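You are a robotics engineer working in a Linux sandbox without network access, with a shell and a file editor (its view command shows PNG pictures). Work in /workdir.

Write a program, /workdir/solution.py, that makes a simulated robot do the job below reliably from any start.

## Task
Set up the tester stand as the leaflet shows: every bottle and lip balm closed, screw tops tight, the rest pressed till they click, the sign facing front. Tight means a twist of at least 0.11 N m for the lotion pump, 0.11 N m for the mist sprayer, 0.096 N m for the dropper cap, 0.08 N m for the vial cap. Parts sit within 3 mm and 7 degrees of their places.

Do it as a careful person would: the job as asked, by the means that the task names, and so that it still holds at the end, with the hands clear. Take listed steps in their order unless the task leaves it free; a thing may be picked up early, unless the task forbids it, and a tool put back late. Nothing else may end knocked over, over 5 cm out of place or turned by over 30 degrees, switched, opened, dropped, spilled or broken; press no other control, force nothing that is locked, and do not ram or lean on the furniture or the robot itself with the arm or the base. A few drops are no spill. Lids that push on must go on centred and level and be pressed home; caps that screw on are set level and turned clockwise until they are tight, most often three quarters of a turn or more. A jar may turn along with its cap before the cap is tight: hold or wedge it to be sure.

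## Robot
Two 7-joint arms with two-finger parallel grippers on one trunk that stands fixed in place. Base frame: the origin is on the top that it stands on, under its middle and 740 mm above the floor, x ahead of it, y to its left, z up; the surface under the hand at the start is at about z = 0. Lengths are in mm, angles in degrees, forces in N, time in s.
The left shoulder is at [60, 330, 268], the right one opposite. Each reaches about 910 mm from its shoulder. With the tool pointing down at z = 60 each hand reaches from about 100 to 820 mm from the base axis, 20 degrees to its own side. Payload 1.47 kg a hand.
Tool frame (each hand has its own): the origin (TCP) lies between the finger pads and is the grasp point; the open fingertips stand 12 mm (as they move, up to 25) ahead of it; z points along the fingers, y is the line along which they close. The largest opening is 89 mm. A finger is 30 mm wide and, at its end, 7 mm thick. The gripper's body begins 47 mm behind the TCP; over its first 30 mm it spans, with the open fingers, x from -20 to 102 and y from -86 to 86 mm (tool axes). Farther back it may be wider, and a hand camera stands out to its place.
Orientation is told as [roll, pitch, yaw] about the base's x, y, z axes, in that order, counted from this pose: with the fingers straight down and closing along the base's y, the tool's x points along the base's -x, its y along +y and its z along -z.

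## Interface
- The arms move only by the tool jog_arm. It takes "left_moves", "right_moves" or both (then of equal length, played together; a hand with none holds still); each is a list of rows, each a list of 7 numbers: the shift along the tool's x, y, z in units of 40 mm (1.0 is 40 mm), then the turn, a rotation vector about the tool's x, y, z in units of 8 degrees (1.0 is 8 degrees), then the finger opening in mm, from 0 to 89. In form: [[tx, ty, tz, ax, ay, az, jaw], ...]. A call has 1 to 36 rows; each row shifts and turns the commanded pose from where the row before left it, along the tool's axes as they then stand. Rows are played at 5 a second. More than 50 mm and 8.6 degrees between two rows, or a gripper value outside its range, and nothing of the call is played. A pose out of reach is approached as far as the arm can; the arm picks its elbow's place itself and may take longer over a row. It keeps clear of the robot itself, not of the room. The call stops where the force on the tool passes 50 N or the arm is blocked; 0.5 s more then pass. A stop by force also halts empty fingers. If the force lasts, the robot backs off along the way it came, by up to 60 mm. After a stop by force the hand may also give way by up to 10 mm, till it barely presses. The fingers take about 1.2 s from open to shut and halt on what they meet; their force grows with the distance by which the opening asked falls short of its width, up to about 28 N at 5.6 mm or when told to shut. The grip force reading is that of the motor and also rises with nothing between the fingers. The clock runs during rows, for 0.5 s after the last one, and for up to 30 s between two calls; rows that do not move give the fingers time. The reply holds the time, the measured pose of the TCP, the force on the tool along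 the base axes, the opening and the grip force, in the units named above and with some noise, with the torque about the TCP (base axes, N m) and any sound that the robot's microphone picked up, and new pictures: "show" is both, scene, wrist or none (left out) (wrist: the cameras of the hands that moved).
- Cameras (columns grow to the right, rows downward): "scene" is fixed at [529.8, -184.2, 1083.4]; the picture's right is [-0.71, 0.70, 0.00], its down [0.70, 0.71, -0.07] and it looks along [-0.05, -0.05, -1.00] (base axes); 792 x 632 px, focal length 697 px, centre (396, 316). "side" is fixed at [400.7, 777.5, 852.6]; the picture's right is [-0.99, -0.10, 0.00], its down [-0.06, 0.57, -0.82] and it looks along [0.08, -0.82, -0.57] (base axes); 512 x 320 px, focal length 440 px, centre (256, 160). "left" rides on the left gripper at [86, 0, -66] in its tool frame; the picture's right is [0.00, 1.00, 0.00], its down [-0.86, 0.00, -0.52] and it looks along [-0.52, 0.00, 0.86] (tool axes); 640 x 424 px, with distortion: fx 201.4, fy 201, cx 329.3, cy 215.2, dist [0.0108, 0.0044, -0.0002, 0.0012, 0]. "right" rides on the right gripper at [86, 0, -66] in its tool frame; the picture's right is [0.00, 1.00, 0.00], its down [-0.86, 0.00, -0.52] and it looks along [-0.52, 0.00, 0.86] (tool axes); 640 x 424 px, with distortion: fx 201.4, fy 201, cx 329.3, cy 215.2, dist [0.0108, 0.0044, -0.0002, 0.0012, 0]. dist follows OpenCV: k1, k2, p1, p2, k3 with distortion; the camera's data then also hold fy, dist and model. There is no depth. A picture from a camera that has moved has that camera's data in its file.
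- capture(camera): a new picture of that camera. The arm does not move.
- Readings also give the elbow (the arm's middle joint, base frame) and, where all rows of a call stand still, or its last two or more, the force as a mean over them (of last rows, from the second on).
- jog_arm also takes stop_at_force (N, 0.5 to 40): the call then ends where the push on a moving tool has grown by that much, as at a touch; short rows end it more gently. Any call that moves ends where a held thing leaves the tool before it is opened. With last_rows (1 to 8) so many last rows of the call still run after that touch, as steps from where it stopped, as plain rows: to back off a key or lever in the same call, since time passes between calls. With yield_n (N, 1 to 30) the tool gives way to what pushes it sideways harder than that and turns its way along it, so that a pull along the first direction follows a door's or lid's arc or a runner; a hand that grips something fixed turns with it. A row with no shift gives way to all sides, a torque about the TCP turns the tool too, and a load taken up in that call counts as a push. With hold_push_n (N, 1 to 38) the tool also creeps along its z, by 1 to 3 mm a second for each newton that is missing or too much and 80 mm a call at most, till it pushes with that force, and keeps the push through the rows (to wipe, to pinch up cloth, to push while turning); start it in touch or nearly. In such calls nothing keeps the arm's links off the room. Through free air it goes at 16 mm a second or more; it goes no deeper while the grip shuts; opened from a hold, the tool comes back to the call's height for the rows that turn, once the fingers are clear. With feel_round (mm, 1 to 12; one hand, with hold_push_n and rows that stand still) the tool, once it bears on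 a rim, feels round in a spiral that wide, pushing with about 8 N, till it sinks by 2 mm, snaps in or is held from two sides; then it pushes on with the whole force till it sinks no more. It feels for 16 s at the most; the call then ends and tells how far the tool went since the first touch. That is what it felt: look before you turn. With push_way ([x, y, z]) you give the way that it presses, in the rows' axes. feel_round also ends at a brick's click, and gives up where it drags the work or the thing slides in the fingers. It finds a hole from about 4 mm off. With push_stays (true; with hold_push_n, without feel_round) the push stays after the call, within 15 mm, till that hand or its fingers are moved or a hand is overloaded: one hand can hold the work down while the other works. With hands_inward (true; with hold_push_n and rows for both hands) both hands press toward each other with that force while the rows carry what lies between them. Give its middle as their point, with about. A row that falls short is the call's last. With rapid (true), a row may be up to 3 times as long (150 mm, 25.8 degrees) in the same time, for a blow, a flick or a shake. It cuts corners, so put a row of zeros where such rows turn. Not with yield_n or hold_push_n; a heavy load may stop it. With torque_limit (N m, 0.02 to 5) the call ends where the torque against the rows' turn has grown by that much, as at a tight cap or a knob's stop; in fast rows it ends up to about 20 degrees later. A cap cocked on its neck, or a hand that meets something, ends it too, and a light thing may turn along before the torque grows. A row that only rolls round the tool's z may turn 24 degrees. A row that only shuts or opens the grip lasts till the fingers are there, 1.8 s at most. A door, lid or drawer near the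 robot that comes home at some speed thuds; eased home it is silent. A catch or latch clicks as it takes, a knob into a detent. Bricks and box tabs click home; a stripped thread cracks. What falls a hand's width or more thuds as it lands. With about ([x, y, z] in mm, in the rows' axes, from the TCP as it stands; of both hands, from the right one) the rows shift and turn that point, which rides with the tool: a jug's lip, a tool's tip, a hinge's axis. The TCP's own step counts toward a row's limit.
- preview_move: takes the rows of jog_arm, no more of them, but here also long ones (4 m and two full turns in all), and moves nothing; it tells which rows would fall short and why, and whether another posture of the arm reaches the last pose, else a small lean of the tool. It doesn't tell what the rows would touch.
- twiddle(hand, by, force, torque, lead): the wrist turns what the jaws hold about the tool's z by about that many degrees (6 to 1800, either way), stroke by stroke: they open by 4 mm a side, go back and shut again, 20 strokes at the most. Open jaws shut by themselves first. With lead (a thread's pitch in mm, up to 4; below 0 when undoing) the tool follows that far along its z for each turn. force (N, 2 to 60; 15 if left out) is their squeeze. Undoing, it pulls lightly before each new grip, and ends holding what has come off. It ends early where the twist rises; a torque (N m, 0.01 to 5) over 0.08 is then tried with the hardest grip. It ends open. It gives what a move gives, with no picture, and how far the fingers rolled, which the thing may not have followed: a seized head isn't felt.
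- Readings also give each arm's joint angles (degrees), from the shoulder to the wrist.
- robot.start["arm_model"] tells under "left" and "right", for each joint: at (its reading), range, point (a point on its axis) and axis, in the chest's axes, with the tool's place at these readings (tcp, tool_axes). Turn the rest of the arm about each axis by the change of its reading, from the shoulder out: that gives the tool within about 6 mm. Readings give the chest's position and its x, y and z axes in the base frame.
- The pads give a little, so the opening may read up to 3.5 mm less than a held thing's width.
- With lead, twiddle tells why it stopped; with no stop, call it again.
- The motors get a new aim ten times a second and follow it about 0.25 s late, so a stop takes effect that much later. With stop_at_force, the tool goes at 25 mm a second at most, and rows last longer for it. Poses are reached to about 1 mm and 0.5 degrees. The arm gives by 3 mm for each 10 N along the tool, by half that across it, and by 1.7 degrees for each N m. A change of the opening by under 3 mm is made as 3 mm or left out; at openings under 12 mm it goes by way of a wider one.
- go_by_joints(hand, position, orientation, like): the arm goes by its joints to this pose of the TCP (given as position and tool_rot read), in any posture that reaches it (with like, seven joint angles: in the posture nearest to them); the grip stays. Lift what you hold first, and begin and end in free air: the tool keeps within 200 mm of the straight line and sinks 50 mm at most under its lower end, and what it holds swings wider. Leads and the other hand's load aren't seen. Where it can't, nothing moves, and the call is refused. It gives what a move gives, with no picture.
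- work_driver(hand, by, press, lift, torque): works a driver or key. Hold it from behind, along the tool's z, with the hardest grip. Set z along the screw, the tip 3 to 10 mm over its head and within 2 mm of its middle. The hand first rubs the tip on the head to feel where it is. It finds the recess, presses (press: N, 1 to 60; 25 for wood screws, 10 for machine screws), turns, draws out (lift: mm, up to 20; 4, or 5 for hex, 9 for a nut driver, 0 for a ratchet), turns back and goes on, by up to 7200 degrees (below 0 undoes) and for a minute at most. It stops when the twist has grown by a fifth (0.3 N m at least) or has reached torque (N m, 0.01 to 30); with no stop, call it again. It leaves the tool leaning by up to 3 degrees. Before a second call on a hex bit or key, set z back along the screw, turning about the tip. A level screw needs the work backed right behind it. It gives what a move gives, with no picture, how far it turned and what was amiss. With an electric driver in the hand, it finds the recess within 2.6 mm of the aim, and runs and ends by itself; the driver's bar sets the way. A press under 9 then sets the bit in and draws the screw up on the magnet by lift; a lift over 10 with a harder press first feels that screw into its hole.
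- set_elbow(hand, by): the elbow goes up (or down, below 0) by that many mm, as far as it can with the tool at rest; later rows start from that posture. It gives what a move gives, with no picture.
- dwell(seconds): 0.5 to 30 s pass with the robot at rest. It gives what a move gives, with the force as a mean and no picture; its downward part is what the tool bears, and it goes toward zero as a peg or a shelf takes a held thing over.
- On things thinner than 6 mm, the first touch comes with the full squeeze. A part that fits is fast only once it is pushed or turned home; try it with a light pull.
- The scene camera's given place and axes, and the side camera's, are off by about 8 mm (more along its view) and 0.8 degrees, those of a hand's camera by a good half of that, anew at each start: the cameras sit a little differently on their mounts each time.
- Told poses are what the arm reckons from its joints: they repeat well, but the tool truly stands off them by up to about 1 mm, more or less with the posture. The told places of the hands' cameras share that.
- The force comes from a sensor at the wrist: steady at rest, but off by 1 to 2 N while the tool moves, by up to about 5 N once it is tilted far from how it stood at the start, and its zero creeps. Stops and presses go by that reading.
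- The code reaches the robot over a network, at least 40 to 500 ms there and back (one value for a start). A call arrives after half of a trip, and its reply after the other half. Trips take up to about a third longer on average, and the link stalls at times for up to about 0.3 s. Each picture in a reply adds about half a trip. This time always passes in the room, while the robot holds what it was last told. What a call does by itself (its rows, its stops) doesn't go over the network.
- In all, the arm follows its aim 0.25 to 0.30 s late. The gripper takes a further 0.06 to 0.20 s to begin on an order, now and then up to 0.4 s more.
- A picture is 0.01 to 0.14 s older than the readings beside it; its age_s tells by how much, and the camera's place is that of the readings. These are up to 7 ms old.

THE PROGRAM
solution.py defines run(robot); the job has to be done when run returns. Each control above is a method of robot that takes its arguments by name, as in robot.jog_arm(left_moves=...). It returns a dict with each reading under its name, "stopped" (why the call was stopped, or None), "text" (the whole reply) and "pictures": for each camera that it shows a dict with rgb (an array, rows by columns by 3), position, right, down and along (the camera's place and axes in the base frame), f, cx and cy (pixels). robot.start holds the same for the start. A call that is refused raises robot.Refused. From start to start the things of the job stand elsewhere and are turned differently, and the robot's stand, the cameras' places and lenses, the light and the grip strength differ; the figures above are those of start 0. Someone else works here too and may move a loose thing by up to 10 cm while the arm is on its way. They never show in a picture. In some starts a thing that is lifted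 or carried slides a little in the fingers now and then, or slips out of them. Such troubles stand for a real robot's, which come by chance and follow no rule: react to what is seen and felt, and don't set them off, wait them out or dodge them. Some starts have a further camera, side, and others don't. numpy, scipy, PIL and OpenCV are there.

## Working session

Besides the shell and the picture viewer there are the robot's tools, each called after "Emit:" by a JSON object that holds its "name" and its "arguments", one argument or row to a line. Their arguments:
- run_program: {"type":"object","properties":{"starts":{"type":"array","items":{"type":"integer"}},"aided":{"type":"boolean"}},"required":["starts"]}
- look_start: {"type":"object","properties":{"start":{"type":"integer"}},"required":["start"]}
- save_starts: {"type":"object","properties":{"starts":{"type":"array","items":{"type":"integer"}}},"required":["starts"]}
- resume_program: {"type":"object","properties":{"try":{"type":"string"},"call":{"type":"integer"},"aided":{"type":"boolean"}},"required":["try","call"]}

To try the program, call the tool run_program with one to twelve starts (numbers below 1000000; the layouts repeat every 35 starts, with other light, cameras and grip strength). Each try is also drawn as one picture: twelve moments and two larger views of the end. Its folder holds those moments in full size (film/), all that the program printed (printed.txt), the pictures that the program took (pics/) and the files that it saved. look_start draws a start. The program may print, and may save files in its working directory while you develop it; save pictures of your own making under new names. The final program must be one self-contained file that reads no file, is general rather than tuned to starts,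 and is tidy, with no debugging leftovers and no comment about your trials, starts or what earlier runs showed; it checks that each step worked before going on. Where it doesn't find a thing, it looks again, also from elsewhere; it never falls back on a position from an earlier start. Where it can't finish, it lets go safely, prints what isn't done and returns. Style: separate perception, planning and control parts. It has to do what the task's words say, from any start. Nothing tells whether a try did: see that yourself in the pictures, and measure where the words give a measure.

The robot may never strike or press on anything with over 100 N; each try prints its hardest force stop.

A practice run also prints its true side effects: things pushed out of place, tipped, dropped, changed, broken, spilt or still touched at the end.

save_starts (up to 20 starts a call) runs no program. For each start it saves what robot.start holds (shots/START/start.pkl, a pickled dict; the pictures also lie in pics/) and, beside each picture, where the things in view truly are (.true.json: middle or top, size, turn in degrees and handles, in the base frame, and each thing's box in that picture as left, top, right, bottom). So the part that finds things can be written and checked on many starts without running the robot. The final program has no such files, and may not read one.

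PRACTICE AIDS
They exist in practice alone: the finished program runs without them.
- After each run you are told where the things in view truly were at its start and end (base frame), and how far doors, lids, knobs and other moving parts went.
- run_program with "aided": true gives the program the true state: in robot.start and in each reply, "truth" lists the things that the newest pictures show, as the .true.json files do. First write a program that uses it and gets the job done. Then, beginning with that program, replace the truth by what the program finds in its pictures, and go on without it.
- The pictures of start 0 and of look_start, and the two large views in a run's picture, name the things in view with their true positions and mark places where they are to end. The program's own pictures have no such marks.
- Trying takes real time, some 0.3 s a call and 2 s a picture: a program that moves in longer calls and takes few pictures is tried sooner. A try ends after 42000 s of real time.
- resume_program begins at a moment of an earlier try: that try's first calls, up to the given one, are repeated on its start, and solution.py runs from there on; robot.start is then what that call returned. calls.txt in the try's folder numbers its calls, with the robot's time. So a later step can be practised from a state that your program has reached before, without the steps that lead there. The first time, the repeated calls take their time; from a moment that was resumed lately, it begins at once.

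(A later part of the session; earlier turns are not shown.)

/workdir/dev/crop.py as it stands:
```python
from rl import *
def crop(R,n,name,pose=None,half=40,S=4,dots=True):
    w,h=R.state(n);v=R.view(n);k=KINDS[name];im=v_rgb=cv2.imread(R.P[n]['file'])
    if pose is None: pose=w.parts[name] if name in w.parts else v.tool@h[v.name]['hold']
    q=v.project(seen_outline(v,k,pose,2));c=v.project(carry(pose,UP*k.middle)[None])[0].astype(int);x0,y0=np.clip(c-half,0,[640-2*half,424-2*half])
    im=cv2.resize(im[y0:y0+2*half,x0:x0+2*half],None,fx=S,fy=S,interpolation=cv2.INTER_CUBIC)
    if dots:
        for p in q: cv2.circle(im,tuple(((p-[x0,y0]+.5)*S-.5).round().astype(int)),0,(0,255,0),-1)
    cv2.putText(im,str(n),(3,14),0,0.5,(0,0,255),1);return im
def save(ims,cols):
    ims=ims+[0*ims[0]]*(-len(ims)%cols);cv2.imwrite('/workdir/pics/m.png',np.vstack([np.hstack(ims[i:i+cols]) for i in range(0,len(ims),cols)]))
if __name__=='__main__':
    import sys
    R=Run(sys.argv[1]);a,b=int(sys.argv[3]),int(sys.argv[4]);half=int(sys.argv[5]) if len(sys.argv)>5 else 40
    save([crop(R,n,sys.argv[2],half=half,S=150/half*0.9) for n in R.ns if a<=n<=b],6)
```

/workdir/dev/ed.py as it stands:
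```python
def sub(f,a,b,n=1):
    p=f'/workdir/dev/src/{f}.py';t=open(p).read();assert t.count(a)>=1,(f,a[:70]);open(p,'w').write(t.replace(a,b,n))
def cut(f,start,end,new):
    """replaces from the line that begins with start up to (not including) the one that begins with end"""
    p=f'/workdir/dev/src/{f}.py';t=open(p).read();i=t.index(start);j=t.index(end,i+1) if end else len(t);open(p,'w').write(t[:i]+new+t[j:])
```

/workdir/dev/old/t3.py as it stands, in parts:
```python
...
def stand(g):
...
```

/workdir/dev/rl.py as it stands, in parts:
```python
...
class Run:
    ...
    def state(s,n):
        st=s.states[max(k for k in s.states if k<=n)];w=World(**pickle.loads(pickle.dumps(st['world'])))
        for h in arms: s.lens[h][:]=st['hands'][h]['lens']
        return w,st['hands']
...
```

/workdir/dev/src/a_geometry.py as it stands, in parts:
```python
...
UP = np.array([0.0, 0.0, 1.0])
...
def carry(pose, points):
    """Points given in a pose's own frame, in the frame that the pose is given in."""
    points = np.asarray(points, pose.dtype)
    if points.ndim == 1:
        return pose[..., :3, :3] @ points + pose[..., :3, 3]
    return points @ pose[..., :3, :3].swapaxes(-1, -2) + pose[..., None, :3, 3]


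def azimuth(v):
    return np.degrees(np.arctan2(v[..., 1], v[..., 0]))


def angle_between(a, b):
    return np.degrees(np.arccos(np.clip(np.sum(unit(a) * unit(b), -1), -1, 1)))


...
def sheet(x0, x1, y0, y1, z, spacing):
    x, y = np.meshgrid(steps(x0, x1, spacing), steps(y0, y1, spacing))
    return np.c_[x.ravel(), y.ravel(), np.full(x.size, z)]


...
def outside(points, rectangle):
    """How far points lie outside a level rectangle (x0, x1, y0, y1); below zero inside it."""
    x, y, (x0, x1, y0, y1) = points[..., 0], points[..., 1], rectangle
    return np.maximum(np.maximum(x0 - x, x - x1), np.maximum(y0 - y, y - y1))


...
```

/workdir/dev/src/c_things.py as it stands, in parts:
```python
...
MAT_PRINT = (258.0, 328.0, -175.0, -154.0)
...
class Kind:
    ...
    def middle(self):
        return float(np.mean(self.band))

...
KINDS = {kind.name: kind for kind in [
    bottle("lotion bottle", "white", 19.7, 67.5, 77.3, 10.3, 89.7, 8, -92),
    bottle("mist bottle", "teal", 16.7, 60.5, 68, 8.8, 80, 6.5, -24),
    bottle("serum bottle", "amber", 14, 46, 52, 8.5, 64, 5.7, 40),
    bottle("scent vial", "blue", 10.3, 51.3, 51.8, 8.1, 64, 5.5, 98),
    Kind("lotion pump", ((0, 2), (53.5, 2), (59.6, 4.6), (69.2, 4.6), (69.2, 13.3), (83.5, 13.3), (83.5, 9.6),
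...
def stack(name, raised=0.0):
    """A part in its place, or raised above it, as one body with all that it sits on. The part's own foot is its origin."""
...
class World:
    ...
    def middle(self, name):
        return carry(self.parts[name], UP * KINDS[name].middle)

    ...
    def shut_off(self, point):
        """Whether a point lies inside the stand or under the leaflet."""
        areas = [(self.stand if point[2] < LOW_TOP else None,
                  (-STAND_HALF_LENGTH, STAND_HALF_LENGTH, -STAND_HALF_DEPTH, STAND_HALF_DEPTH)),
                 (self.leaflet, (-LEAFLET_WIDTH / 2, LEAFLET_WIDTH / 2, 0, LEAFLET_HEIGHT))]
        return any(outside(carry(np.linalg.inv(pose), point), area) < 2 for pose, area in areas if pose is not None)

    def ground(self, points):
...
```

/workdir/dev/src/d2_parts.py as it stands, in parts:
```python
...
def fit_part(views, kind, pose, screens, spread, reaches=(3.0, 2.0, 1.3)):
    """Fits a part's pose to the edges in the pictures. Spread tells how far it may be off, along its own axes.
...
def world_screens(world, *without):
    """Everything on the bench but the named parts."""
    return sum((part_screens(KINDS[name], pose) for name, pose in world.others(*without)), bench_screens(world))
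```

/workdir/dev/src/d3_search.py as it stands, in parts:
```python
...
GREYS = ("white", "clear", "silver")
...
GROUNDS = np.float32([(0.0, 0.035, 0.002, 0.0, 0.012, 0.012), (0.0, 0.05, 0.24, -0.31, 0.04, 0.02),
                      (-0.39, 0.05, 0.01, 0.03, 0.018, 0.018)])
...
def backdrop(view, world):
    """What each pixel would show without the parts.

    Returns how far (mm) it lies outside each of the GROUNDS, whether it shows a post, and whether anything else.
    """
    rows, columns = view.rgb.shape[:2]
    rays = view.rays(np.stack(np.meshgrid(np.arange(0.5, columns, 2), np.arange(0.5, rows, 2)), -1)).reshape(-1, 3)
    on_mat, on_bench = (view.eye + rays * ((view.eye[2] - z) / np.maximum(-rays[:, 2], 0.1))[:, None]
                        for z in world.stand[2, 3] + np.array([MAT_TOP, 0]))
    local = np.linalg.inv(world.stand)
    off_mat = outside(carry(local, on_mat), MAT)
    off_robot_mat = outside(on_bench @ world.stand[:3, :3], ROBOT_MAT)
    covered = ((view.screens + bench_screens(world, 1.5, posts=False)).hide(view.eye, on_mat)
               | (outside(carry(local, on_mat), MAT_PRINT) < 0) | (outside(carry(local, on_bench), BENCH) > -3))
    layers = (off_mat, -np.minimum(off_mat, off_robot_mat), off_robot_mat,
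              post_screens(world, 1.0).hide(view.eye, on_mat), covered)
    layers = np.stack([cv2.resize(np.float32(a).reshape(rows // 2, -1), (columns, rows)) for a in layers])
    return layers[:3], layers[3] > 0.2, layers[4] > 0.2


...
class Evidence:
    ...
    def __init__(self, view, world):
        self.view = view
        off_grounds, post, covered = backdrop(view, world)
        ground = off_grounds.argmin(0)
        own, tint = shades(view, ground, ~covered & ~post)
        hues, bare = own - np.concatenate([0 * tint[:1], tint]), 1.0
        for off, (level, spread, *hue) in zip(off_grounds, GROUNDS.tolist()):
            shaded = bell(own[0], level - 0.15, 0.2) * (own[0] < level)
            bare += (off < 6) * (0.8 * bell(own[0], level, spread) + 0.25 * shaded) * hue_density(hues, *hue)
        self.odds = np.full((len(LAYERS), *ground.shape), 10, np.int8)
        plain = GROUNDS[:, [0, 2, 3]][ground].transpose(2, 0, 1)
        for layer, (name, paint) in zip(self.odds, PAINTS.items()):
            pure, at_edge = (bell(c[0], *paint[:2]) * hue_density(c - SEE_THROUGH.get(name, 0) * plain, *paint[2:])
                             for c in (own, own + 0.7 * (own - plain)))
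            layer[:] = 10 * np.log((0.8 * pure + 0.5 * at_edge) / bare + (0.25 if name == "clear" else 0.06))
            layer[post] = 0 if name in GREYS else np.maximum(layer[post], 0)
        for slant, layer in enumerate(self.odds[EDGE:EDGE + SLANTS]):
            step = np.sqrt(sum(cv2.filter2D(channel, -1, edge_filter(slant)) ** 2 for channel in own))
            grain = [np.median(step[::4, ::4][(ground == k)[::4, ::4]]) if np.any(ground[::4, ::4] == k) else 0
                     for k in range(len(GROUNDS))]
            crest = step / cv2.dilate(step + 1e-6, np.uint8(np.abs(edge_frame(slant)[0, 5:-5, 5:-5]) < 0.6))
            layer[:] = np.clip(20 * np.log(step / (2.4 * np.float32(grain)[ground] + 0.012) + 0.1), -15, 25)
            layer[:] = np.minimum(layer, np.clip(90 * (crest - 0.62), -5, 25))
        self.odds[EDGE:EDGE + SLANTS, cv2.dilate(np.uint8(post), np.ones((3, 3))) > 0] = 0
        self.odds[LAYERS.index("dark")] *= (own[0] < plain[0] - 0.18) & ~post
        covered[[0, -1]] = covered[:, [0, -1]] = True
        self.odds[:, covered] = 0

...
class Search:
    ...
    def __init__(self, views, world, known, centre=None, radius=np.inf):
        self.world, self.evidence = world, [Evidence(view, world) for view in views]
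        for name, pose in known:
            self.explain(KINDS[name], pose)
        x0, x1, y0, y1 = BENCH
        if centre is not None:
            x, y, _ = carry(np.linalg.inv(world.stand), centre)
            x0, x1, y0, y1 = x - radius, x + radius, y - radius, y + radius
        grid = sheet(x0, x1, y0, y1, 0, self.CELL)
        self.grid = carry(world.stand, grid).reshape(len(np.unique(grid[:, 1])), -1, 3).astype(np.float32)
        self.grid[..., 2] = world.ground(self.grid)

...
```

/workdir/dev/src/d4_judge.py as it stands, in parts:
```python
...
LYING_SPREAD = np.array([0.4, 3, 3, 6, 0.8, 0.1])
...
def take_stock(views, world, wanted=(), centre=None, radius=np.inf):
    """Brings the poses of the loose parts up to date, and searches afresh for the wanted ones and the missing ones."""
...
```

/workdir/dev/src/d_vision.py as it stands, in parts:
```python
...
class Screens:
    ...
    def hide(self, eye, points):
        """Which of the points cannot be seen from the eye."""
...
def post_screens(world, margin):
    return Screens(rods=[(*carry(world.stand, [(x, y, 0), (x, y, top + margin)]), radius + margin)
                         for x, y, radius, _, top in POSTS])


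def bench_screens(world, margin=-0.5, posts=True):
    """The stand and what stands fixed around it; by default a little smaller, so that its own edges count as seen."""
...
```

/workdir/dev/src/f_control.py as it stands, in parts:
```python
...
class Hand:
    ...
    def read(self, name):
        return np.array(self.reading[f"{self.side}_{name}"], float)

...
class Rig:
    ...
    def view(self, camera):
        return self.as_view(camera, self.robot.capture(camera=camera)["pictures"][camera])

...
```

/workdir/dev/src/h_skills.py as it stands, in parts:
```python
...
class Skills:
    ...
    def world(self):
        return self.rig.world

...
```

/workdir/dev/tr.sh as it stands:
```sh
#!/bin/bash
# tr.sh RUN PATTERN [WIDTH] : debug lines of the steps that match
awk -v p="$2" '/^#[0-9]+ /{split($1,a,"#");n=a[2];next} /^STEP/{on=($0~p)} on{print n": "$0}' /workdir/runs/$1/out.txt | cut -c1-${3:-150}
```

View /workdir/pics/m.png

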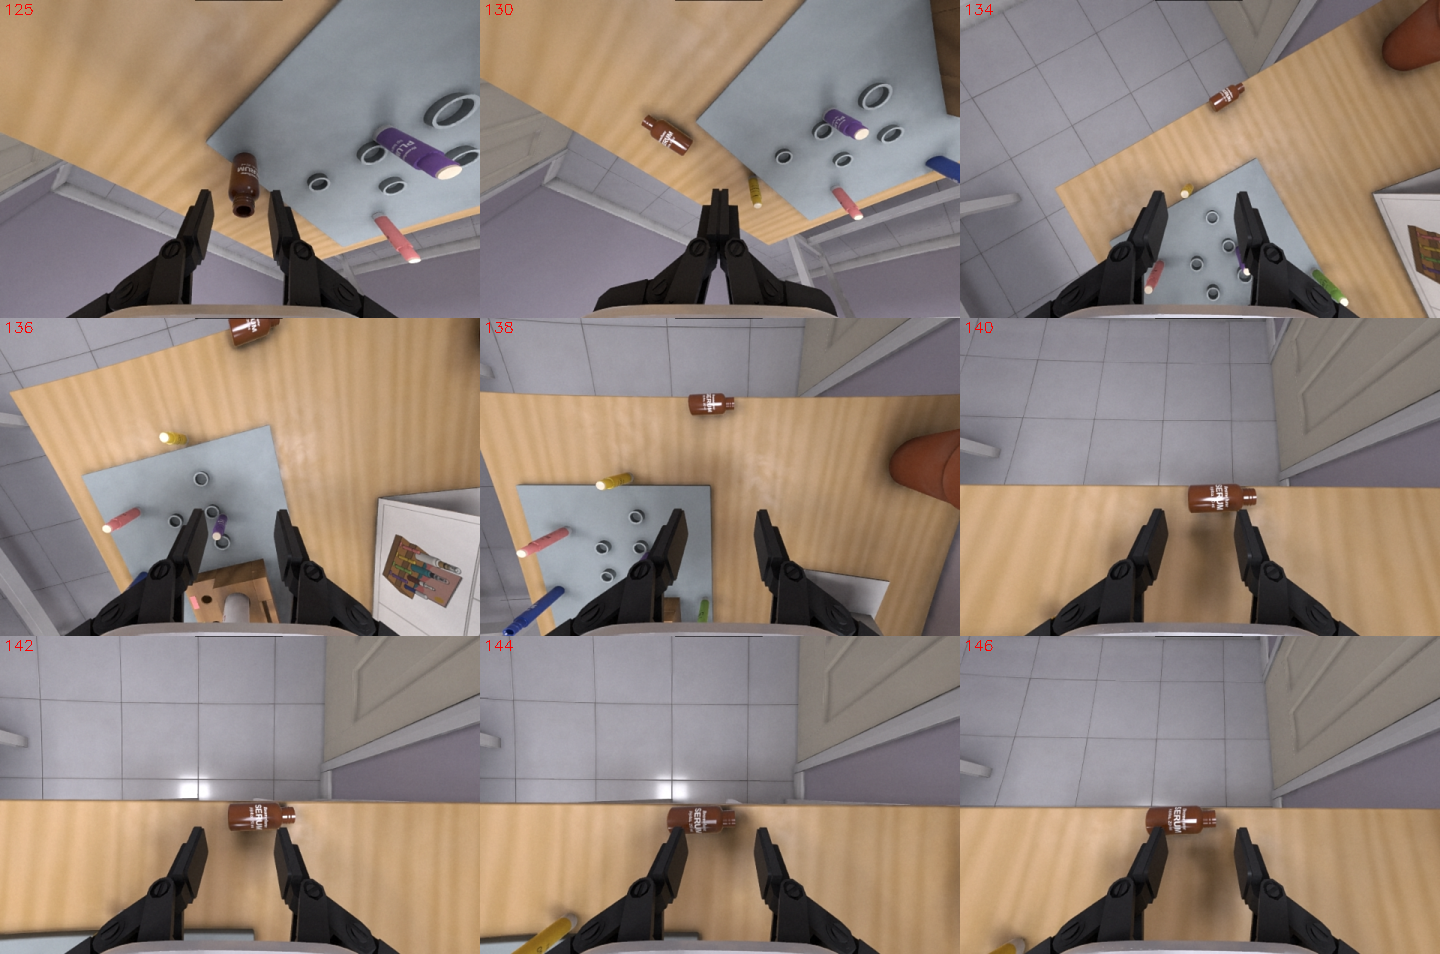

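```bash
cd /workdir/dev; grep -n "BENCH\|ROBOT_MAT" src/*.py | cut -c1-170; cat ed.py; cat src/e_planning.py | head -330
```

```text
src/c_things.py:15:BENCH = (-500.0, 540.0, -222.0, 330.0)           # the part of the bench on which parts are looked for
src/c_things.py:16:ROBOT_MAT = (-168.0, 500.0, -305.0, 77.0)        # from the robot's base, along the stand's axes
src/d3_search.py:58:    off_robot_mat = outside(on_bench @ world.stand[:3, :3], ROBOT_MAT)
src/d3_search.py:60:               | (outside(carry(local, on_mat), MAT_PRINT) < 0) | (outside(carry(local, on_bench), BENCH) > -3))
src/d3_search.py:253:        x0, x1, y0, y1 = BENCH
def sub(f,a,b,n=1):
    p=f'/workdir/dev/src/{f}.py';t=open(p).read();assert t.count(a)>=1,(f,a[:70]);open(p,'w').write(t.replace(a,b,n))
def cut(f,start,end,new):
    """replaces from the line that begins with start up to (not including) the one that begins with end"""
    p=f'/workdir/dev/src/{f}.py';t=open(p).read();i=t.index(start);j=t.index(end,i+1) if end else len(t);open(p,'w').write(t[:i]+new+t[j:])
from d4_judge import *
# ======================================================================================================================
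# PLANNING: free space
# ======================================================================================================================


class Room:
    """Height maps of all that a hand or an arm must stay clear of, grown by several margins."""

    CELL, CORNER, SHAPE = 2.0, np.array([-420.0, -1080.0]), (760, 1080)
    MARGINS = (1.5, 3.0, 5.0, 8.0, 12.0)
    FINGER_COST = np.array([np.inf, 9.0, 4.0, 1.0, 0.3, 0.0])        # by the number of margins that are kept
    BODY_COST = np.array([np.inf, np.inf, 12.0, 4.0, 1.0, 0.0])
    COARSE, ARM_MARGINS = 4, (62.0, 76.0, 95.0)
    ARM_COST = np.array([np.inf, 6.0, 1.5, 0.0])
    NOTHING = -200.0

    def __init__(self, world, parts, others, blanket=NOTHING, handled=""):
        """parts: (name, pose) of the things to keep clear of; others: balls of the arm that stands still;
        blanket: a height to keep above everywhere; handled: a part that the open fingers may come close to."""
        self.world, self.others = world, others
        self.options = {}                        # the free ways to have a grip, as far as they have been worked out
        furniture, ground = self.furniture(world)
        heights = np.maximum(furniture, np.float32(blanket))
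        for name, pose in parts:
            self.paint(heights, carry(pose, KINDS[name].skin(1.6, 3.0 * (name == handled))))
        coarse = cv2.dilate(heights, np.ones((self.COARSE,) * 2), anchor=(0, 0))[::self.COARSE, ::self.COARSE]
        coarse = np.maximum(coarse, MAT_TOP)
        self.arm_maps = [self.grown(coarse, margin, self.CELL * self.COARSE).ravel() for margin in self.ARM_MARGINS]
        for side in (-1, 1):
            self.paint(heights, lathe([(330, 66)], 1.6) + SHOULDER * [1, side, 0])
        self.maps = [np.maximum(self.grown(heights, margin, self.CELL), ground).ravel() for margin in self.MARGINS]

    _furniture = {}

    @classmethod
    def furniture(cls, world):
        """The heights of what stands fixed, and those down to which a finger may come on the mat and on the bench."""
        key = np.round(world.stand, 1).tobytes(), np.asarray(world.leaflet, float).tobytes()
        if key not in cls._furniture:
            cells = cls.CORNER + cls.CELL * (np.indices(cls.SHAPE, np.float32).transpose(1, 2, 0) + 0.5)
            heights = np.full(cls.SHAPE, cls.NOTHING, np.float32)
            heights[(cells - world.stand[:2, 3]) @ world.stand[:2, 1] > WALL] = 2000
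            for radius, top in TRUNK:
                heights[np.linalg.norm(cells, axis=2) < radius] = top
            ends = (-STAND_HALF_LENGTH, STAND_HALF_LENGTH)
            cls.paint(heights, carry(world.stand, sheet(*ends, -STAND_HALF_DEPTH, STAND_STEP, LOW_TOP, 1.4)))
            cls.paint(heights, carry(world.stand, sheet(*ends, STAND_STEP, STAND_HALF_DEPTH, HIGH_TOP, 1.4)))
            for x, y, radius, _, top in POSTS:
                cls.paint(heights, carry(world.stand, lathe([(top, radius)], 1.4) + [x, y, 0]))
            board = sheet(-LEAFLET_WIDTH / 2 - 5, LEAFLET_WIDTH / 2 + 5, -5, LEAFLET_HEIGHT + 60, 8, 1.4)
            board = board @ turn(0, LEAFLET_SLOPE).T
            board[:, 2] = np.minimum(board[:, 2], LEAFLET_HEIGHT * np.sin(np.radians(LEAFLET_SLOPE)) + 10)
            if world.leaflet is not None:
                cls.paint(heights, carry(world.leaflet, board))
            on_mat = outside((cells - world.stand[:2, 3]) @ world.stand[:2, :2], MAT) < 2
            cls._furniture = {key: (heights, np.float32(world.stand[2, 3] + MAT_TOP * on_mat + 0.5))}
        return cls._furniture[key]

    @classmethod
    def cells(cls, points, coarse=1):
        rows, columns = cls.SHAPE[0] // coarse, cls.SHAPE[1] // coarse
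        i = ((points[..., 0] - np.float32(cls.CORNER[0])) / (cls.CELL * coarse)).astype(np.int32).clip(0, rows - 1)
        j = ((points[..., 1] - np.float32(cls.CORNER[1])) / (cls.CELL * coarse)).astype(np.int32).clip(0, columns - 1)
        return i * columns + j

    @classmethod
    def paint(cls, heights, points):
        np.maximum.at(heights.ravel(), cls.cells(points), points[:, 2].astype(np.float32))

    @staticmethod
    def grown(heights, margin, cell):
        layers = []
        for across, above in ((1.0, 0.55), (0.75, 1.0)):
            radius = across * margin / cell
            grid = np.arange(-int(radius + 0.3), int(radius + 0.3) + 1)
            disc = (np.hypot(*np.meshgrid(grid, grid)) <= radius + 0.3).astype(np.uint8)
            layers.append(cv2.dilate(heights, disc) + np.float32(above * margin))
        return np.maximum(*layers)

    def kept(self, points, maps, coarse=1):
        """For each set of points, how many of the margins all of them keep."""
        cells, heights = self.cells(points, coarse), points[..., 2]
        count, doubtful = np.full(len(points), len(maps)), np.arange(len(points))
        for layer in maps[::-1]:
            doubtful = doubtful[(heights[doubtful] < layer[cells[doubtful]]).any(1)]
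            count[doubtful] -= 1
        return count

    def top_near(self, point):
        """The height of the highest thing within a hand's width of a point."""
        return self.arm_maps[0][self.cells(point, self.COARSE)] - self.ARM_MARGINS[0]

    def hand_cost(self, poses, opening):
        """How tight the hand stands at each of these poses; infinite where it would touch."""
        fingers, body = hand_points(opening)
        poses = poses.astype(np.float32)
        cost = self.FINGER_COST[self.kept(carry(poses, fingers), self.maps)]
        free = np.flatnonzero(np.isfinite(cost))
        points = carry(poses[free], body)
        cost[free] += self.BODY_COST[self.kept(points, self.maps)]
        cost[free[points[..., 2].min(1, initial=np.inf) < self.world.stand[2, 3] + MAT_TOP + 7]] = np.inf
        return cost

    def fits(self, pose, opening):
        return np.isfinite(self.hand_cost(pose[None], opening)[0])

    def arm_cost(self, arm, joints):
        """How awkward each posture is; infinite where the arm would touch the room, itself or the other arm."""
        balls, slack = arm.balls(joints).astype(np.float32), arm.slack(joints)
        elbow, wrist, hand = arm.ELBOW_BALL, arm.WRIST_BALL, arm.HAND_BALL
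        cost = self.ARM_COST[self.kept(balls[:, 1:hand], self.arm_maps, self.COARSE)]
        cost += 0.25 * beyond(slack, 15, np.inf) + 0.15 * beyond(joints[:, 3], 50, 150)
        cost += 0.05 * beyond(joints[:, 4], -90, 90) + 0.08 * beyond(joints[:, 5], 5, 110)
        cost += 0.01 * beyond(balls[:, wrist, 2] - balls[:, elbow, 2], -np.inf, 0)
        cost += 0.02 * beyond(balls[:, elbow, 2], 420, np.inf)
        sine, cosine = np.sin(np.radians(joints)), np.cos(np.radians(joints))
        cost += 10 * beyond(np.hypot(sine[:, [1, 5]], cosine[:, [2, 4]]), 0.5, np.inf).sum(1)     # near a singular posture
        own = np.minimum(nearest(balls[:, hand:], balls[:, :wrist]), nearest(balls[:, wrist:], balls[:, :elbow]))
        cost += 0.2 * beyond(own, 148, np.inf)
        folded = (joints[:, 3] < 32) | (joints[:, 3] > 165) | (joints[:, 5] > 128) | (own < 132)
        cost[(slack < 4) | folded | (nearest(balls, self.others[None]) < 145)] = np.inf
        for posture in arm.refused:
            cost[np.abs(joints - posture).max(1) < 8] = np.inf
        return cost

    def clears(self, poses, load):
        """For each pose, whether a load (points in the tool frame) stays above everything."""
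        return self.kept(carry(poses.astype(np.float32), load), self.maps) > 1

    def roomy(self, poses, opening, load):
        """For each pose, whether the hand and its load (points in the tool frame) are well clear of everything."""
        points = carry(poses.astype(np.float32), np.vstack([*hand_points(opening), load]))
        floor = np.maximum(self.maps[-1][self.cells(points)], self.world.stand[2, 3] + MAT_TOP + 12)
        return (points[..., 2] > floor).all(1)

    def passable(self, arm, joints, opening, load, ends):
        """Whether arm, hand and load are well clear in all these postures; near the two ends, just clear will do."""
        if not np.isfinite(self.arm_cost(arm, joints)).all():
            return False
        poses = arm.tool(joints)
        tight = poses[~self.roomy(poses, opening, load)]
        near = np.linalg.norm(tight[:, None, :3, 3] - ends, axis=2).min(1) < 50
        return near.all() and np.isfinite(self.hand_cost(tight, opening)).all() and self.clears(tight, load).all()


# ======================================================================================================================
# PLANNING: ways through free air
# ======================================================================================================================

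NO_LOAD = np.zeros((0, 3))


def swing_samples(arm, start, end, spacing):
    """Postures along a swing of the joints, so many that the hand moves by about spacing mm between two."""
    marks = arm.balls(np.linspace(start, end, 13))[:, arm.WRIST_BALL:]
    return np.linspace(start, end, int(12 * np.linalg.norm(np.diff(marks, axis=0), axis=2).max() / spacing) + 2)


def legs(arm, start, end, span):
    """Splits a swing of the joints into legs of about span degrees, short enough for the robot to take as they are.

    The legs end, if they can, where the arm is not near a singular posture, since the robot may refuse to go there.
    """
    path = np.linspace(start, end, 61)
    stride = int(60 * span / max(np.max(np.abs(end - start) * [1, 1, 1, 1, 1, 1, 0.55]), span))
    regular = (np.abs(path[:, 1]) > 6) & (np.abs(path[:, 5]) > 12)
    stops = [0]
    while stops[-1] + stride < 60:
        ahead = stops[-1] + stride + np.array(sorted(range(-stride // 2, stride // 2), key=abs))
        stops.append(next((i for i in ahead if stops[-1] < i < 60 and regular[i]), ahead[0]))
    return [*path[stops[1:]], end]


def route(arm, room, start, end, opening, load=NO_LOAD):
    """Postures to swing through, from start to end, or None where no way is found.

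    Trees of free swings are grown from both ends, through postures that stray farther and farther, till they meet.
    """
    ends = arm.tool(np.array([start, end]))[:, :3, 3]

    def passable(joints):
        return room.passable(arm, joints, opening, load, ends)

    cramped = not passable(start[None])

    def free(a, b):
        samples = swing_samples(arm, a, b, 12)
        samples = samples[min(4 if cramped and a is start else 1, len(samples) - 1):]
        return passable(samples[::-7]) and passable(samples)

    def link(tree, via):
        nearby = sorted(tree[1:], key=lambda path: travel_cost(path[-1], via))[:3]
        return next((path for path in [tree[0], *nearby] if free(path[-1], via)), None)

    def straightened(way):
        if len(way) < 3:
            return way[1:]
        last = next(i for i in range(len(way) - 1, 0, -1) if i == 1 or free(way[0], way[i]))
        return [way[last], *straightened(way[last:])]

    if free(start, end):
        return [end]
    rng, trees = np.random.default_rng(0), ([[start]], [[end]])
    for count, spread in enumerate(np.r_[np.linspace(8, 50, 200), np.full(1000, 30)]):
        a, b = (tree[rng.integers(len(tree)) * (count > 100)][-1] for tree in trees)
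        via = a + rng.uniform(0, 1) * (b - a) + rng.normal(0, spread, 7)
        if passable(via[None]):
            first, last = paths = [link(tree, via) for tree in trees]
            if first and last:
                return straightened([*first, via, *last[::-1]])
            for tree, path in zip(trees, paths):
                tree += [[*path, via]] if path else []
    return None


def can_reach(arm, room, start, pose):
    """Whether the arm stays clear of everything, itself included, while the tool goes straight to a pose."""
    track, kept = arm.follow(start[None], between(arm.tool(start), pose, 6))
    return kept[0] and np.isfinite(room.arm_cost(arm, track[0, 1::2])).all()


def way_up(arm, room, start, opening, load, least):
    """How far the tool should go straight up to be well clear of everything, as far as the arm can follow."""
    pose, rise = arm.tool(start), 0.0
    while rise < least or rise < 300 and not room.roomy(shifted(pose, UP * rise)[None], opening, load)[0]:
        track, kept = arm.follow(start[None], shifted(pose, UP * (rise + 15))[None])
        start = track[0, -1]
        if not kept[0] or arm.slack(start) < 2 or rise >= 30 and np.isinf(room.arm_cost(arm, start[None])[0]):
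            break
        rise += 15
    return rise


@dataclass
class Stroke:
    """A working pose, and the pose straight above from which the hand comes down to it."""

    low: np.ndarray
    high: np.ndarray
    joints: np.ndarray                           # the posture at the high pose
    opening: float
    cost: float


def travel_cost(joints, start):
    change = np.abs(joints - start)
    return 0.012 * change[..., :4].max(-1) + 0.006 * change[..., 4:].max(-1)


def stroke_to(arm, room, low, opening, start, load=NO_LOAD, turn_by=0.0):
    """The best way down to a pose, or None. With turn_by, the tool must also be able to turn that far there."""
    joints = arm.postures(low)
    cost = room.arm_cost(arm, joints) + travel_cost(joints, start) if len(joints) else np.zeros(0)
    best = np.argsort(cost)[:14]
    joints = joints[best[np.isfinite(cost[best])]]
    if not len(joints):
        return None
    points = carry(low, np.vstack([hand_points(opening)[0], load]))
    rises = max(room.top_near(low[:3, 3]) + 22 - points[:, 2].min(), 50) + np.arange(0, 61, 20)
    rise = rises[room.roomy(shifted(low, UP * rises[:, None]), opening, load).argmax()]
    high = shifted(low, UP * rise)
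    track, kept = arm.follow(joints, between(low, high, int(rise / 30) + 1))
    tried = np.concatenate([joints[:, None], track], 1)
    if turn_by:
        more, also = arm.follow(joints, low @ upright(np.zeros(3), steps(0, turn_by, 10)[1:]))
        tried, kept = np.concatenate([tried, more], 1), kept & also
    cost = room.arm_cost(arm, tried.reshape(-1, 7)).reshape(len(joints), -1).max(1) + travel_cost(track[:, -1], start)
    cost[~kept] = np.inf
    best = cost.argmin()
    return Stroke(low, high, track[best, -1], opening, cost[best]) if np.isfinite(cost[best]) else None


def plan_view(arm, room, start, opening, points, sight, distance, screens):
    """The best posture from which the hand's camera sees the points, from about that direction and distance."""
    heading, tilt, far = (a.ravel() for a in np.meshgrid(np.arange(0.0, 360, 15), CAMERA_TILT + np.arange(-36, 50, 12),
                                                         distance * np.array([1, 1.12, 1.3, 1.5, 1.8, 2.2])))
    axes = tool_axes(heading, tilt)
    sights = axes @ turn(1, -CAMERA_TILT)[:, 2]
    eyes = points.mean(0) - far[:, None] * sights
    poses = make_pose(axes, eyes - axes @ CAMERA_PLACE)
    costs = 0.08 * angle_between(sights, sight) + 0.035 * (far - distance)
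    clear = np.flatnonzero(room.roomy(poses, opening, NO_LOAD))
    best, limit = None, np.inf
    for i in clear[np.argsort(costs[clear])]:
        if costs[i] > limit - 0.7:
            break
        extra = costs[i] + 10 * screens.hide(eyes[i], points).mean()
        joints = arm.postures(poses[i]) if extra < limit - 0.7 else []
        if len(joints):
            cost = room.arm_cost(arm, joints) + travel_cost(joints, start) + extra
            if cost.min() < limit:
                best, limit = joints[cost.argmin()], cost.min()
    return best


def plan_rest(arm, room, start, places):
    """The best posture with the hand pointing about down at one of the places."""
    poses = [make_pose(tool_axes(heading, 10.0), place) for place in places for heading in np.arange(0.0, 360, 45)]
    joints = np.vstack([np.zeros((0, 7))] + [arm.postures(pose) for pose in poses])
    cost = room.arm_cost(arm, joints) + travel_cost(joints, start)
    return joints[cost.argmin()] if np.isfinite(cost).any() else None


def plan_peeks(arm, room, start, hover, opening, load, points, screens_at):
    """Two poses near hover, the farther one first, from which the hand's camera sees the points past its load."""
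    forward, options = unit(hover[:3, 0] * [1, 1, 0]), []
    for height, ahead in ((h, a) for h in (3, 18, 35, 60) for a in (0, -18, 18, -36, 36)):
        pose = shifted(hover, UP * height + forward * ahead)
        if room.fits(pose, opening) and room.clears(pose[None], load)[0]:
            eye = carry(pose, CAMERA_PLACE)
            hidden = screens_at(pose).hide(eye, points).mean()
            options.append((6 * hidden + 0.015 * np.linalg.norm(eye - points.mean(0)), pose, eye - points.mean(0)))
    pairs = [(a[0] + b[0] + 0.2 * max(20 - angle_between(a[2], b[2]), 0), a[1], b[1])
             for a in options for b in options if np.linalg.norm(a[2]) >= np.linalg.norm(b[2])]
    for _, *poses in sorted(pairs, key=lambda pair: pair[0])[:30]:
        way = np.vstack([between(a, b, 3) for a, b in zip([arm.tool(start), *poses], poses)])
        track, kept = arm.follow(start[None], way)
        if kept[0] and np.isfinite(room.arm_cost(arm, track[0])).all():
            return poses
    return [hover]


# ======================================================================================================================
# PLANNING: grips
# ======================================================================================================================

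TILT_RANGE = (-60.0, 100.0)
GAPS = ((9.0, 0.0), (6.0, 0.5), (4.0, 2.0))      # room between each open finger and the part, and its cost
CANTS = (0.0, 12.0, -12.0, 24.0, -24.0)          # by how much the jaws may be out of level, about a lying part's axis
```

```bash
cd /workdir/dev; python - <<'E'
from ed import *
sub('c_things','''BENCH = (-500.0, 540.0, -222.0, 330.0)           # the part of the bench on which parts are looked for
ROBOT_MAT = (-168.0, 500.0, -305.0, 77.0)        # from the robot's base, along the stand's axes
''','''# From the robot's base, along the stand's axes: the robot's mat, and the bench from its two near edges as far as parts
# are looked for.
ROBOT_MAT, BENCH = (-168.0, 500.0, -305.0, 77.0), (-1105.0, -60.0, -358.0, 200.0)
''')
sub('c_things','''        """Whether a point lies inside the stand or under the leaflet."""
''','''        """Whether a point lies inside the stand, under the leaflet or off the bench."""
''')
sub('c_things','''        return any(outside(carry(np.linalg.inv(pose), point), area) < 2 for pose, area in areas if pose is not None)
''','''        return (any(outside(carry(np.linalg.inv(pose), point), area) < 2 for pose, area in areas if pose is not None)
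                or outside(point @ self.stand[:3, :3], BENCH) > 4)
''')
sub('d3_search','''    Returns how far (mm) it lies outside each of the GROUNDS, whether it shows a post, and whether anything else.
''','''    Returns how far (mm) it lies outside each of the GROUNDS; whether it shows something greyish, a post or the floor
    just past the bench's edge; and whether anything else.
''')
cut('d3_search','''    off_robot_mat = outside(on_bench @''','''    layers = np.stack([cv2.resize''','''    off_robot_mat, off_bench, off_border = (outside(on_bench @ world.stand[:3, :3], area) for area in (
        ROBOT_MAT, BENCH, np.subtract(BENCH, (50, 0, 50, 0))))
    covered = ((view.screens + bench_screens(world, 1.5, posts=False)).hide(view.eye, on_mat)
               | (outside(carry(local, on_mat), MAT_PRINT) < 0) | (off_border > -8))
    layers = (off_mat, -np.minimum(off_mat, off_robot_mat), off_robot_mat,
              post_screens(world, 1.0).hide(view.eye, on_mat) | (off_bench > -8), covered)
''')
sub('d3_search','''        off_grounds, post, covered = backdrop(view, world)''','''        off_grounds, greyish, covered = backdrop(view, world)''')
t=open('src/d3_search.py').read()
t=t.replace('~covered & ~post','~covered & ~greyish').replace('layer[post] = 0 if name in GREYS else np.maximum(layer[post], 0)','layer[greyish] = 0 if name in GREYS else np.maximum(layer[greyish], 0)').replace('np.uint8(post)','np.uint8(greyish)').replace('- 0.18) & ~post','- 0.18) & ~greyish')
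open('src/d3_search.py','w').write(t)
cut('d3_search','''        x0, x1, y0, y1 = BENCH''','''        self.grid[..., 2] =''','''        axes, area = world.stand[:3, :3], BENCH
        if centre is not None:
            area = np.repeat(centre @ axes[:, :2], 2) + np.array([-1, 1, -1, 1]) * radius
        grid = sheet(*area, 0, self.CELL)
        self.grid = (grid @ axes.T).reshape(len(np.unique(grid[:, 1])), -1, 3).astype(np.float32)
''')
E
grep -n "post" src/d3_search.py | cut -c1-140
cat > tedge.py <<'E'
from crop import *
import time
R=Run('033_start17');name='serum bottle'
for pics,c,rad in (((134,136,138),None,160),((140,142),'p',60),((144,146),'p',60)):
    w,h=R.state(pics[0]);w.missing.add(name) if c is None else 0
    vs=[R.view(n) for n in pics]
    if c=='p': w.parts[name]=last
    t=time.time();take_stock(vs,w,[name],w.middle(name)*[1,1,0],rad);last=w.parts[name]
    f=fit_part(vs,KINDS[name],last,world_screens(w,name),LYING_SPREAD)
    print(pics,w.missing,carry(np.linalg.inv(w.stand),w.middle(name)).round(1),round(azimuth(last[:3,2])-135),round(angle_between(last[:3,2],UP)),round(f.share,2),round(time.time()-t,1), (w.middle(name)@w.stand[:3,:3]).round())
E
python tedge.py
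```

```text
50:    Returns how far (mm) it lies outside each of the GROUNDS; whether it shows something greyish, a post or the floor
61:    covered = ((view.screens + bench_screens(world, 1.5, posts=False)).hide(view.eye, on_mat)
64:              post_screens(world, 1.0).hide(view.eye, on_mat) | (off_bench > -8), covered)
(134, 136, 138) set() [-486.5  149.    13.8] -268 90 0.81 2.5 [-1086.    19.    14.]
(140, 142) set() [-486.2  148.6   14. ] -268 90 0.7 1.2 [-1086.    19.    14.]
(144, 146) set() [-485.5  148.2   14. ] -268 90 0.86 1.2 [-1085.    19.    14.]
```

```bash
cd /workdir/dev; ./tr.sh 033_start18 "sign" 170; ./tr.sh 033_start19 "sign" 170 | head -40; cat harness.py | sed -n 1,200p | grep -n "resume" -A6 | head -40
```

```text
1020: STEP sign
1027: LOCATE sign set() [ -0.4 119.8 105.1] [ 0.6  0.5 -0.5] h16 t0
1027: PLAN sign 2.5 right span4 [ -0.4   0.6 110. ] (-180, 0, 22, 1.9) (-180, 0, 22, 0.6)
1030: SIGHT sign 1.00 0.98 n65 d0.48 [-0.2 -0.1  0. ]
1032: SIGHT sign 0.83 0.94 n109 d0.44 [0.6 0.  0.1]
1037: HOLD 0.97 n58 d0.45 [-0.2 -0.  -0.1] 0.1
1039: HOLD 0.99 n91 d0.49 [-0.  -0.5  0.1] 0.2
1043: HOLD 0.74 n128 d0.51 [ 0.1  0.3 -0.1] 0.1
1043: WAYUP False
1043: STAND 0.80 [ 0.4  0.3 -0.1]
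1046: INSERT sign gap 13.1 foot 46.3 [ 0.9 -0.3]
1047: HOLD 0.84 n56 d0.92 [ 0.1  0.1 -0.3] 0.0
1051: INSERT sign gap 12.7 foot 45.9 [-0.  -0.3]
1054: INSERT sign gap 12.7 foot 45.9 [ 0.3 -0.3]
1057: INSERT sign gap 13.1 foot 46.3 [ 0.  -0.4]
1061: INSERT sign gap 12.4 foot 45.6 [ 0.4 -0.3]
1064: INSERT sign gap 12.2 foot 45.4 [ 0.  -0.1]
1067: INSERT sign gap 12.6 foot 45.8 [-0.1 -0.9]
1070: INSERT sign gap 12.4 foot 45.6 [ 0.4 -0.2]
1073: INSERT sign gap 12.4 foot 45.6 [-0.4 -0.5]
1076: INSERT sign gap 12.8 foot 46.0 [-0.1 -0.4]
1079: INSERT sign gap 12.5 foot 45.7 [-0.5 -0.5]
1082: INSERT sign gap 11.8 foot 45.0 [0.5 0. ]
1085: INSERT sign gap 11.7 foot 44.9 [ 0.7 -0.1]
1088: INSERT sign gap 12.1 foot 45.3 [ 0.4 -0.2]
1091: INSERT sign gap 11.8 foot 45.0 [ 0.6 -0.2]
1094: INSERT sign gap 11.7 foot 44.9 [ 0.9 -0.5]
1097: INSERT sign gap 11.8 foot 45.0 [ 0.3 -0.1]
1100: INSERT sign gap 11.5 foot 44.7 [-0.3 -0.4]
1103: INSERT sign gap 11.2 foot 44.4 [-0.  -0.1]
1106: INSERT sign gap 11.5 foot 44.7 [-0.3 -0.5]
1109: INSERT sign gap 11.7 foot 44.9 [ 0.4 -0.4]
1112: INSERT sign gap 11.3 foot 44.5 [ 0.4 -0.8]
1115: INSERT sign gap 11.5 foot 44.7 [ 0.1 -0.1]
1118: INSERT sign gap 11.5 foot 44.7 [ 0.6 -0.1]
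1121: INSERT sign gap 11.4 foot 44.6 [0.5 0.2]
1124: INSERT sign gap 11.7 foot 44.9 [0.8 0.1]
1127: INSERT sign gap 11.5 foot 44.7 [ 1.6 -0.8]
1130: INSERT sign gap 11.3 foot 44.5 [ 0.6 -0.9]
1133: INSERT sign gap 11.1 foot 44.3 [ 1.4 -1.2]
1133: Trouble: the sign does not go into its place.
1136: HOLD 0.80 n56 d0.94 [-0.  -0.   0.2] 0.1
1139: STEP sign
1146: LOCATE sign set() [ -1.1 122.2 121.3] [-2.1 -1.6 -0.1] h-17 t0
1146: PLAN sign 1.3 right span4 [ -0.3   0.1 110.1] (-180, 0, 22, 0.7) (-180, 0, 22, 0.6)
1149: SIGHT sign 0.57 0.61 n66 d0.59 [ 0.6  1.2 -0. ]
1151: SIGHT sign 0.36 0.26 n117 d0.40 [ 0.2  0.3 -0. ]
1151: AGAIN 0.26 [ 0.2  0.3 -0. ] 0
1151: Trouble: the sign is no longer as it was.
1152: STEP sign
1158: LOCATE sign set() [ -1.7 121.9 121. ] [ 0.  -1.4 -0.3] h-38 t0
1158: PLAN sign 1.6 right span4 [ -0.3   0.  110.1] (-180, 0, 22, 1.1) (-180, 0, 22, 0.5)
1162: SIGHT sign 0.43 0.43 n63 d0.50 [ 1.1 -0.1  0. ]
1162: AGAIN 0.43 [ 1.1 -0.1  0. ] 0
1164: SIGHT sign 0.33 0.33 n107 d0.39 [ 0.1 -0.   0. ]
1164: AGAIN 0.33 [ 0.1 -0.   0. ] 0
1164: Trouble: the sign is no longer as it was.
1165: STEP sign
1171: LOCATE sign set() [ -0.4 111.7 105.5] [  5.3   8.2 -15.5] h44 t0
1171: PLAN sign 2.7 right span4 [ -3.    0.4 114.6] (-180, 0, 22, 2.0) (-180, 0, 22, 0.5)
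1174: SIGHT sign 0.97 0.97 n58 d0.61 [-0.1 -0.   0. ]
1176: SIGHT sign 0.89 0.86 n103 d0.38 [ 0.2 -0.1  0.1]
1181: HOLD 1.00 n56 d0.48 [-0.1 -0.2 -0.1] 0.4
1183: HOLD 1.00 n70 d0.54 [-0.1  0.1 -0.2] 0.2
1187: HOLD 0.78 n143 d0.51 [0.1 0.  0.4] 0.1
1187: WAYUP False
1187: STAND 0.79 [ 0.2 -0.1 -0.1]
1190: INSERT sign gap 0.5 foot 33.6 [-0.1  0.4]
1195: SEATED sign 0.76 n63 d1.07 [-0.4 -0.7  0. ] [-0.2 61.3 34. ]
1195: LEAN 0.2
1196: The stand is set up.
1196: CPU 172 WALL 4401 calls 1196
1062: STEP sign
1070: LOCATE sign set() [  0.1 120.2 105.3] [1.  0.6 0. ] h36 t0
1070: PLAN sign 1.7 right span4 [ -3.1   0.8 114.5] (-180, 0, 22, 0.9) (-180, 0, 22, 0.6)
1073: SIGHT sign 1.00 1.00 n62 d0.51 [-0.2 -0.2  0. ]
1075: SIGHT sign 0.86 0.89 n108 d0.36 [ 0.2 -0.4  0. ]
1080: HOLD 0.98 n62 d0.59 [ 0.4 -0.2  0.1] 0.4
1082: HOLD 0.95 n65 d0.94 [-0.1 -0.1  0.1] 0.0
1086: HOLD 0.86 n127 d0.90 [-0.2  0.1 -0. ] 0.1
1086: WAYUP False
1086: STAND 0.95 [ 0.2 -0.  -0.8]
1089: INSERT sign gap 13.2 foot 46.1 [ 0.7 -0.5]
1090: HOLD 0.83 n63 d0.96 [ 0.1 -0.   0. ] 0.2
1094: INSERT sign gap 12.5 foot 45.5 [ 0.3 -1. ]
1097: INSERT sign gap 12.6 foot 45.5 [ 0.6 -0.1]
1100: INSERT sign gap 13.1 foot 46.0 [ 0.2 -0.3]
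1103: INSERT sign gap 12.1 foot 45.0 [ 0.5 -0.2]
1106: INSERT sign gap 12.2 foot 45.1 [ 0.8 -0.3]
1109: INSERT sign gap 12.2 foot 45.1 [-0.  -0.1]
1112: INSERT sign gap 11.9 foot 44.8 [ 0.1 -0.8]
1115: INSERT sign gap 12.2 foot 45.1 [-0.5  0.4]
1118: INSERT sign gap 11.8 foot 44.7 [0.  0.3]
1121: INSERT sign gap 12.5 foot 45.4 [-0.4 -0.3]
1124: INSERT sign gap 12.2 foot 45.1 [-0.3 -0.1]
1127: INSERT sign gap 12.0 foot 44.9 [ 0.6 -0.1]
1130: INSERT sign gap 12.0 foot 44.9 [ 0.6 -0.1]
1133: INSERT sign gap 12.0 foot 44.9 [ 0.9 -0.2]
1136: INSERT sign gap 11.8 foot 44.7 [ 1.3 -0.8]
1139: INSERT sign gap 11.8 foot 44.7 [ 0.9 -0.5]
1142: INSERT sign gap 11.0 foot 43.9 [ 1.  -0.7]
1145: INSERT sign gap 11.6 foot 44.5 [0.1 0.4]
1148: INSERT sign gap 11.1 foot 44.0 [-0.5  0.5]
1151: INSERT sign gap 11.2 foot 44.1 [ 0.2 -0.5]
1154: INSERT sign gap 11.3 foot 44.2 [-0.9  0.3]
1157: INSERT sign gap 10.9 foot 43.8 [ 0.1 -0.5]
1160: INSERT sign gap 10.7 foot 43.6 [-0.1 -0.1]
1163: INSERT sign gap 11.3 foot 44.2 [ 0.2 -0.1]
1166: INSERT sign gap 11.1 foot 44.0 [ 1.2 -0.6]
1169: INSERT sign gap 11.1 foot 44.0 [ 0.7 -0.2]
1172: INSERT sign gap 10.2 foot 43.1 [ 0.8 -0.9]
1175: INSERT sign gap 10.7 foot 43.6 [ 0.6 -1.1]
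54:    """with dev/resume.txt = 'RUN CALL' and a start time > 0: takes up that run's state"""
55:    if not os.path.exists('/workdir/dev/resume.txt') or job.rig.robot.start['t']<1: return
56-    import glob
57:    run,call=open('/workdir/dev/resume.txt').read().split();fh=open(sorted(glob.glob(f'/workdir/runs/{run}*'))[0]+'/pics.pkl','rb');st=None
58-    while True:
59-        try: e=pickle.load(fh)
60-        except EOFError: break
61-        if e[0]=='state' and e[1]<=int(call): st=e[2]
62-    job.rig.world=G['World'](**st['world']);job.scout.survey=lambda:None;job.rig.parked.add('left')
63-    for h in job.rig.hands:
```

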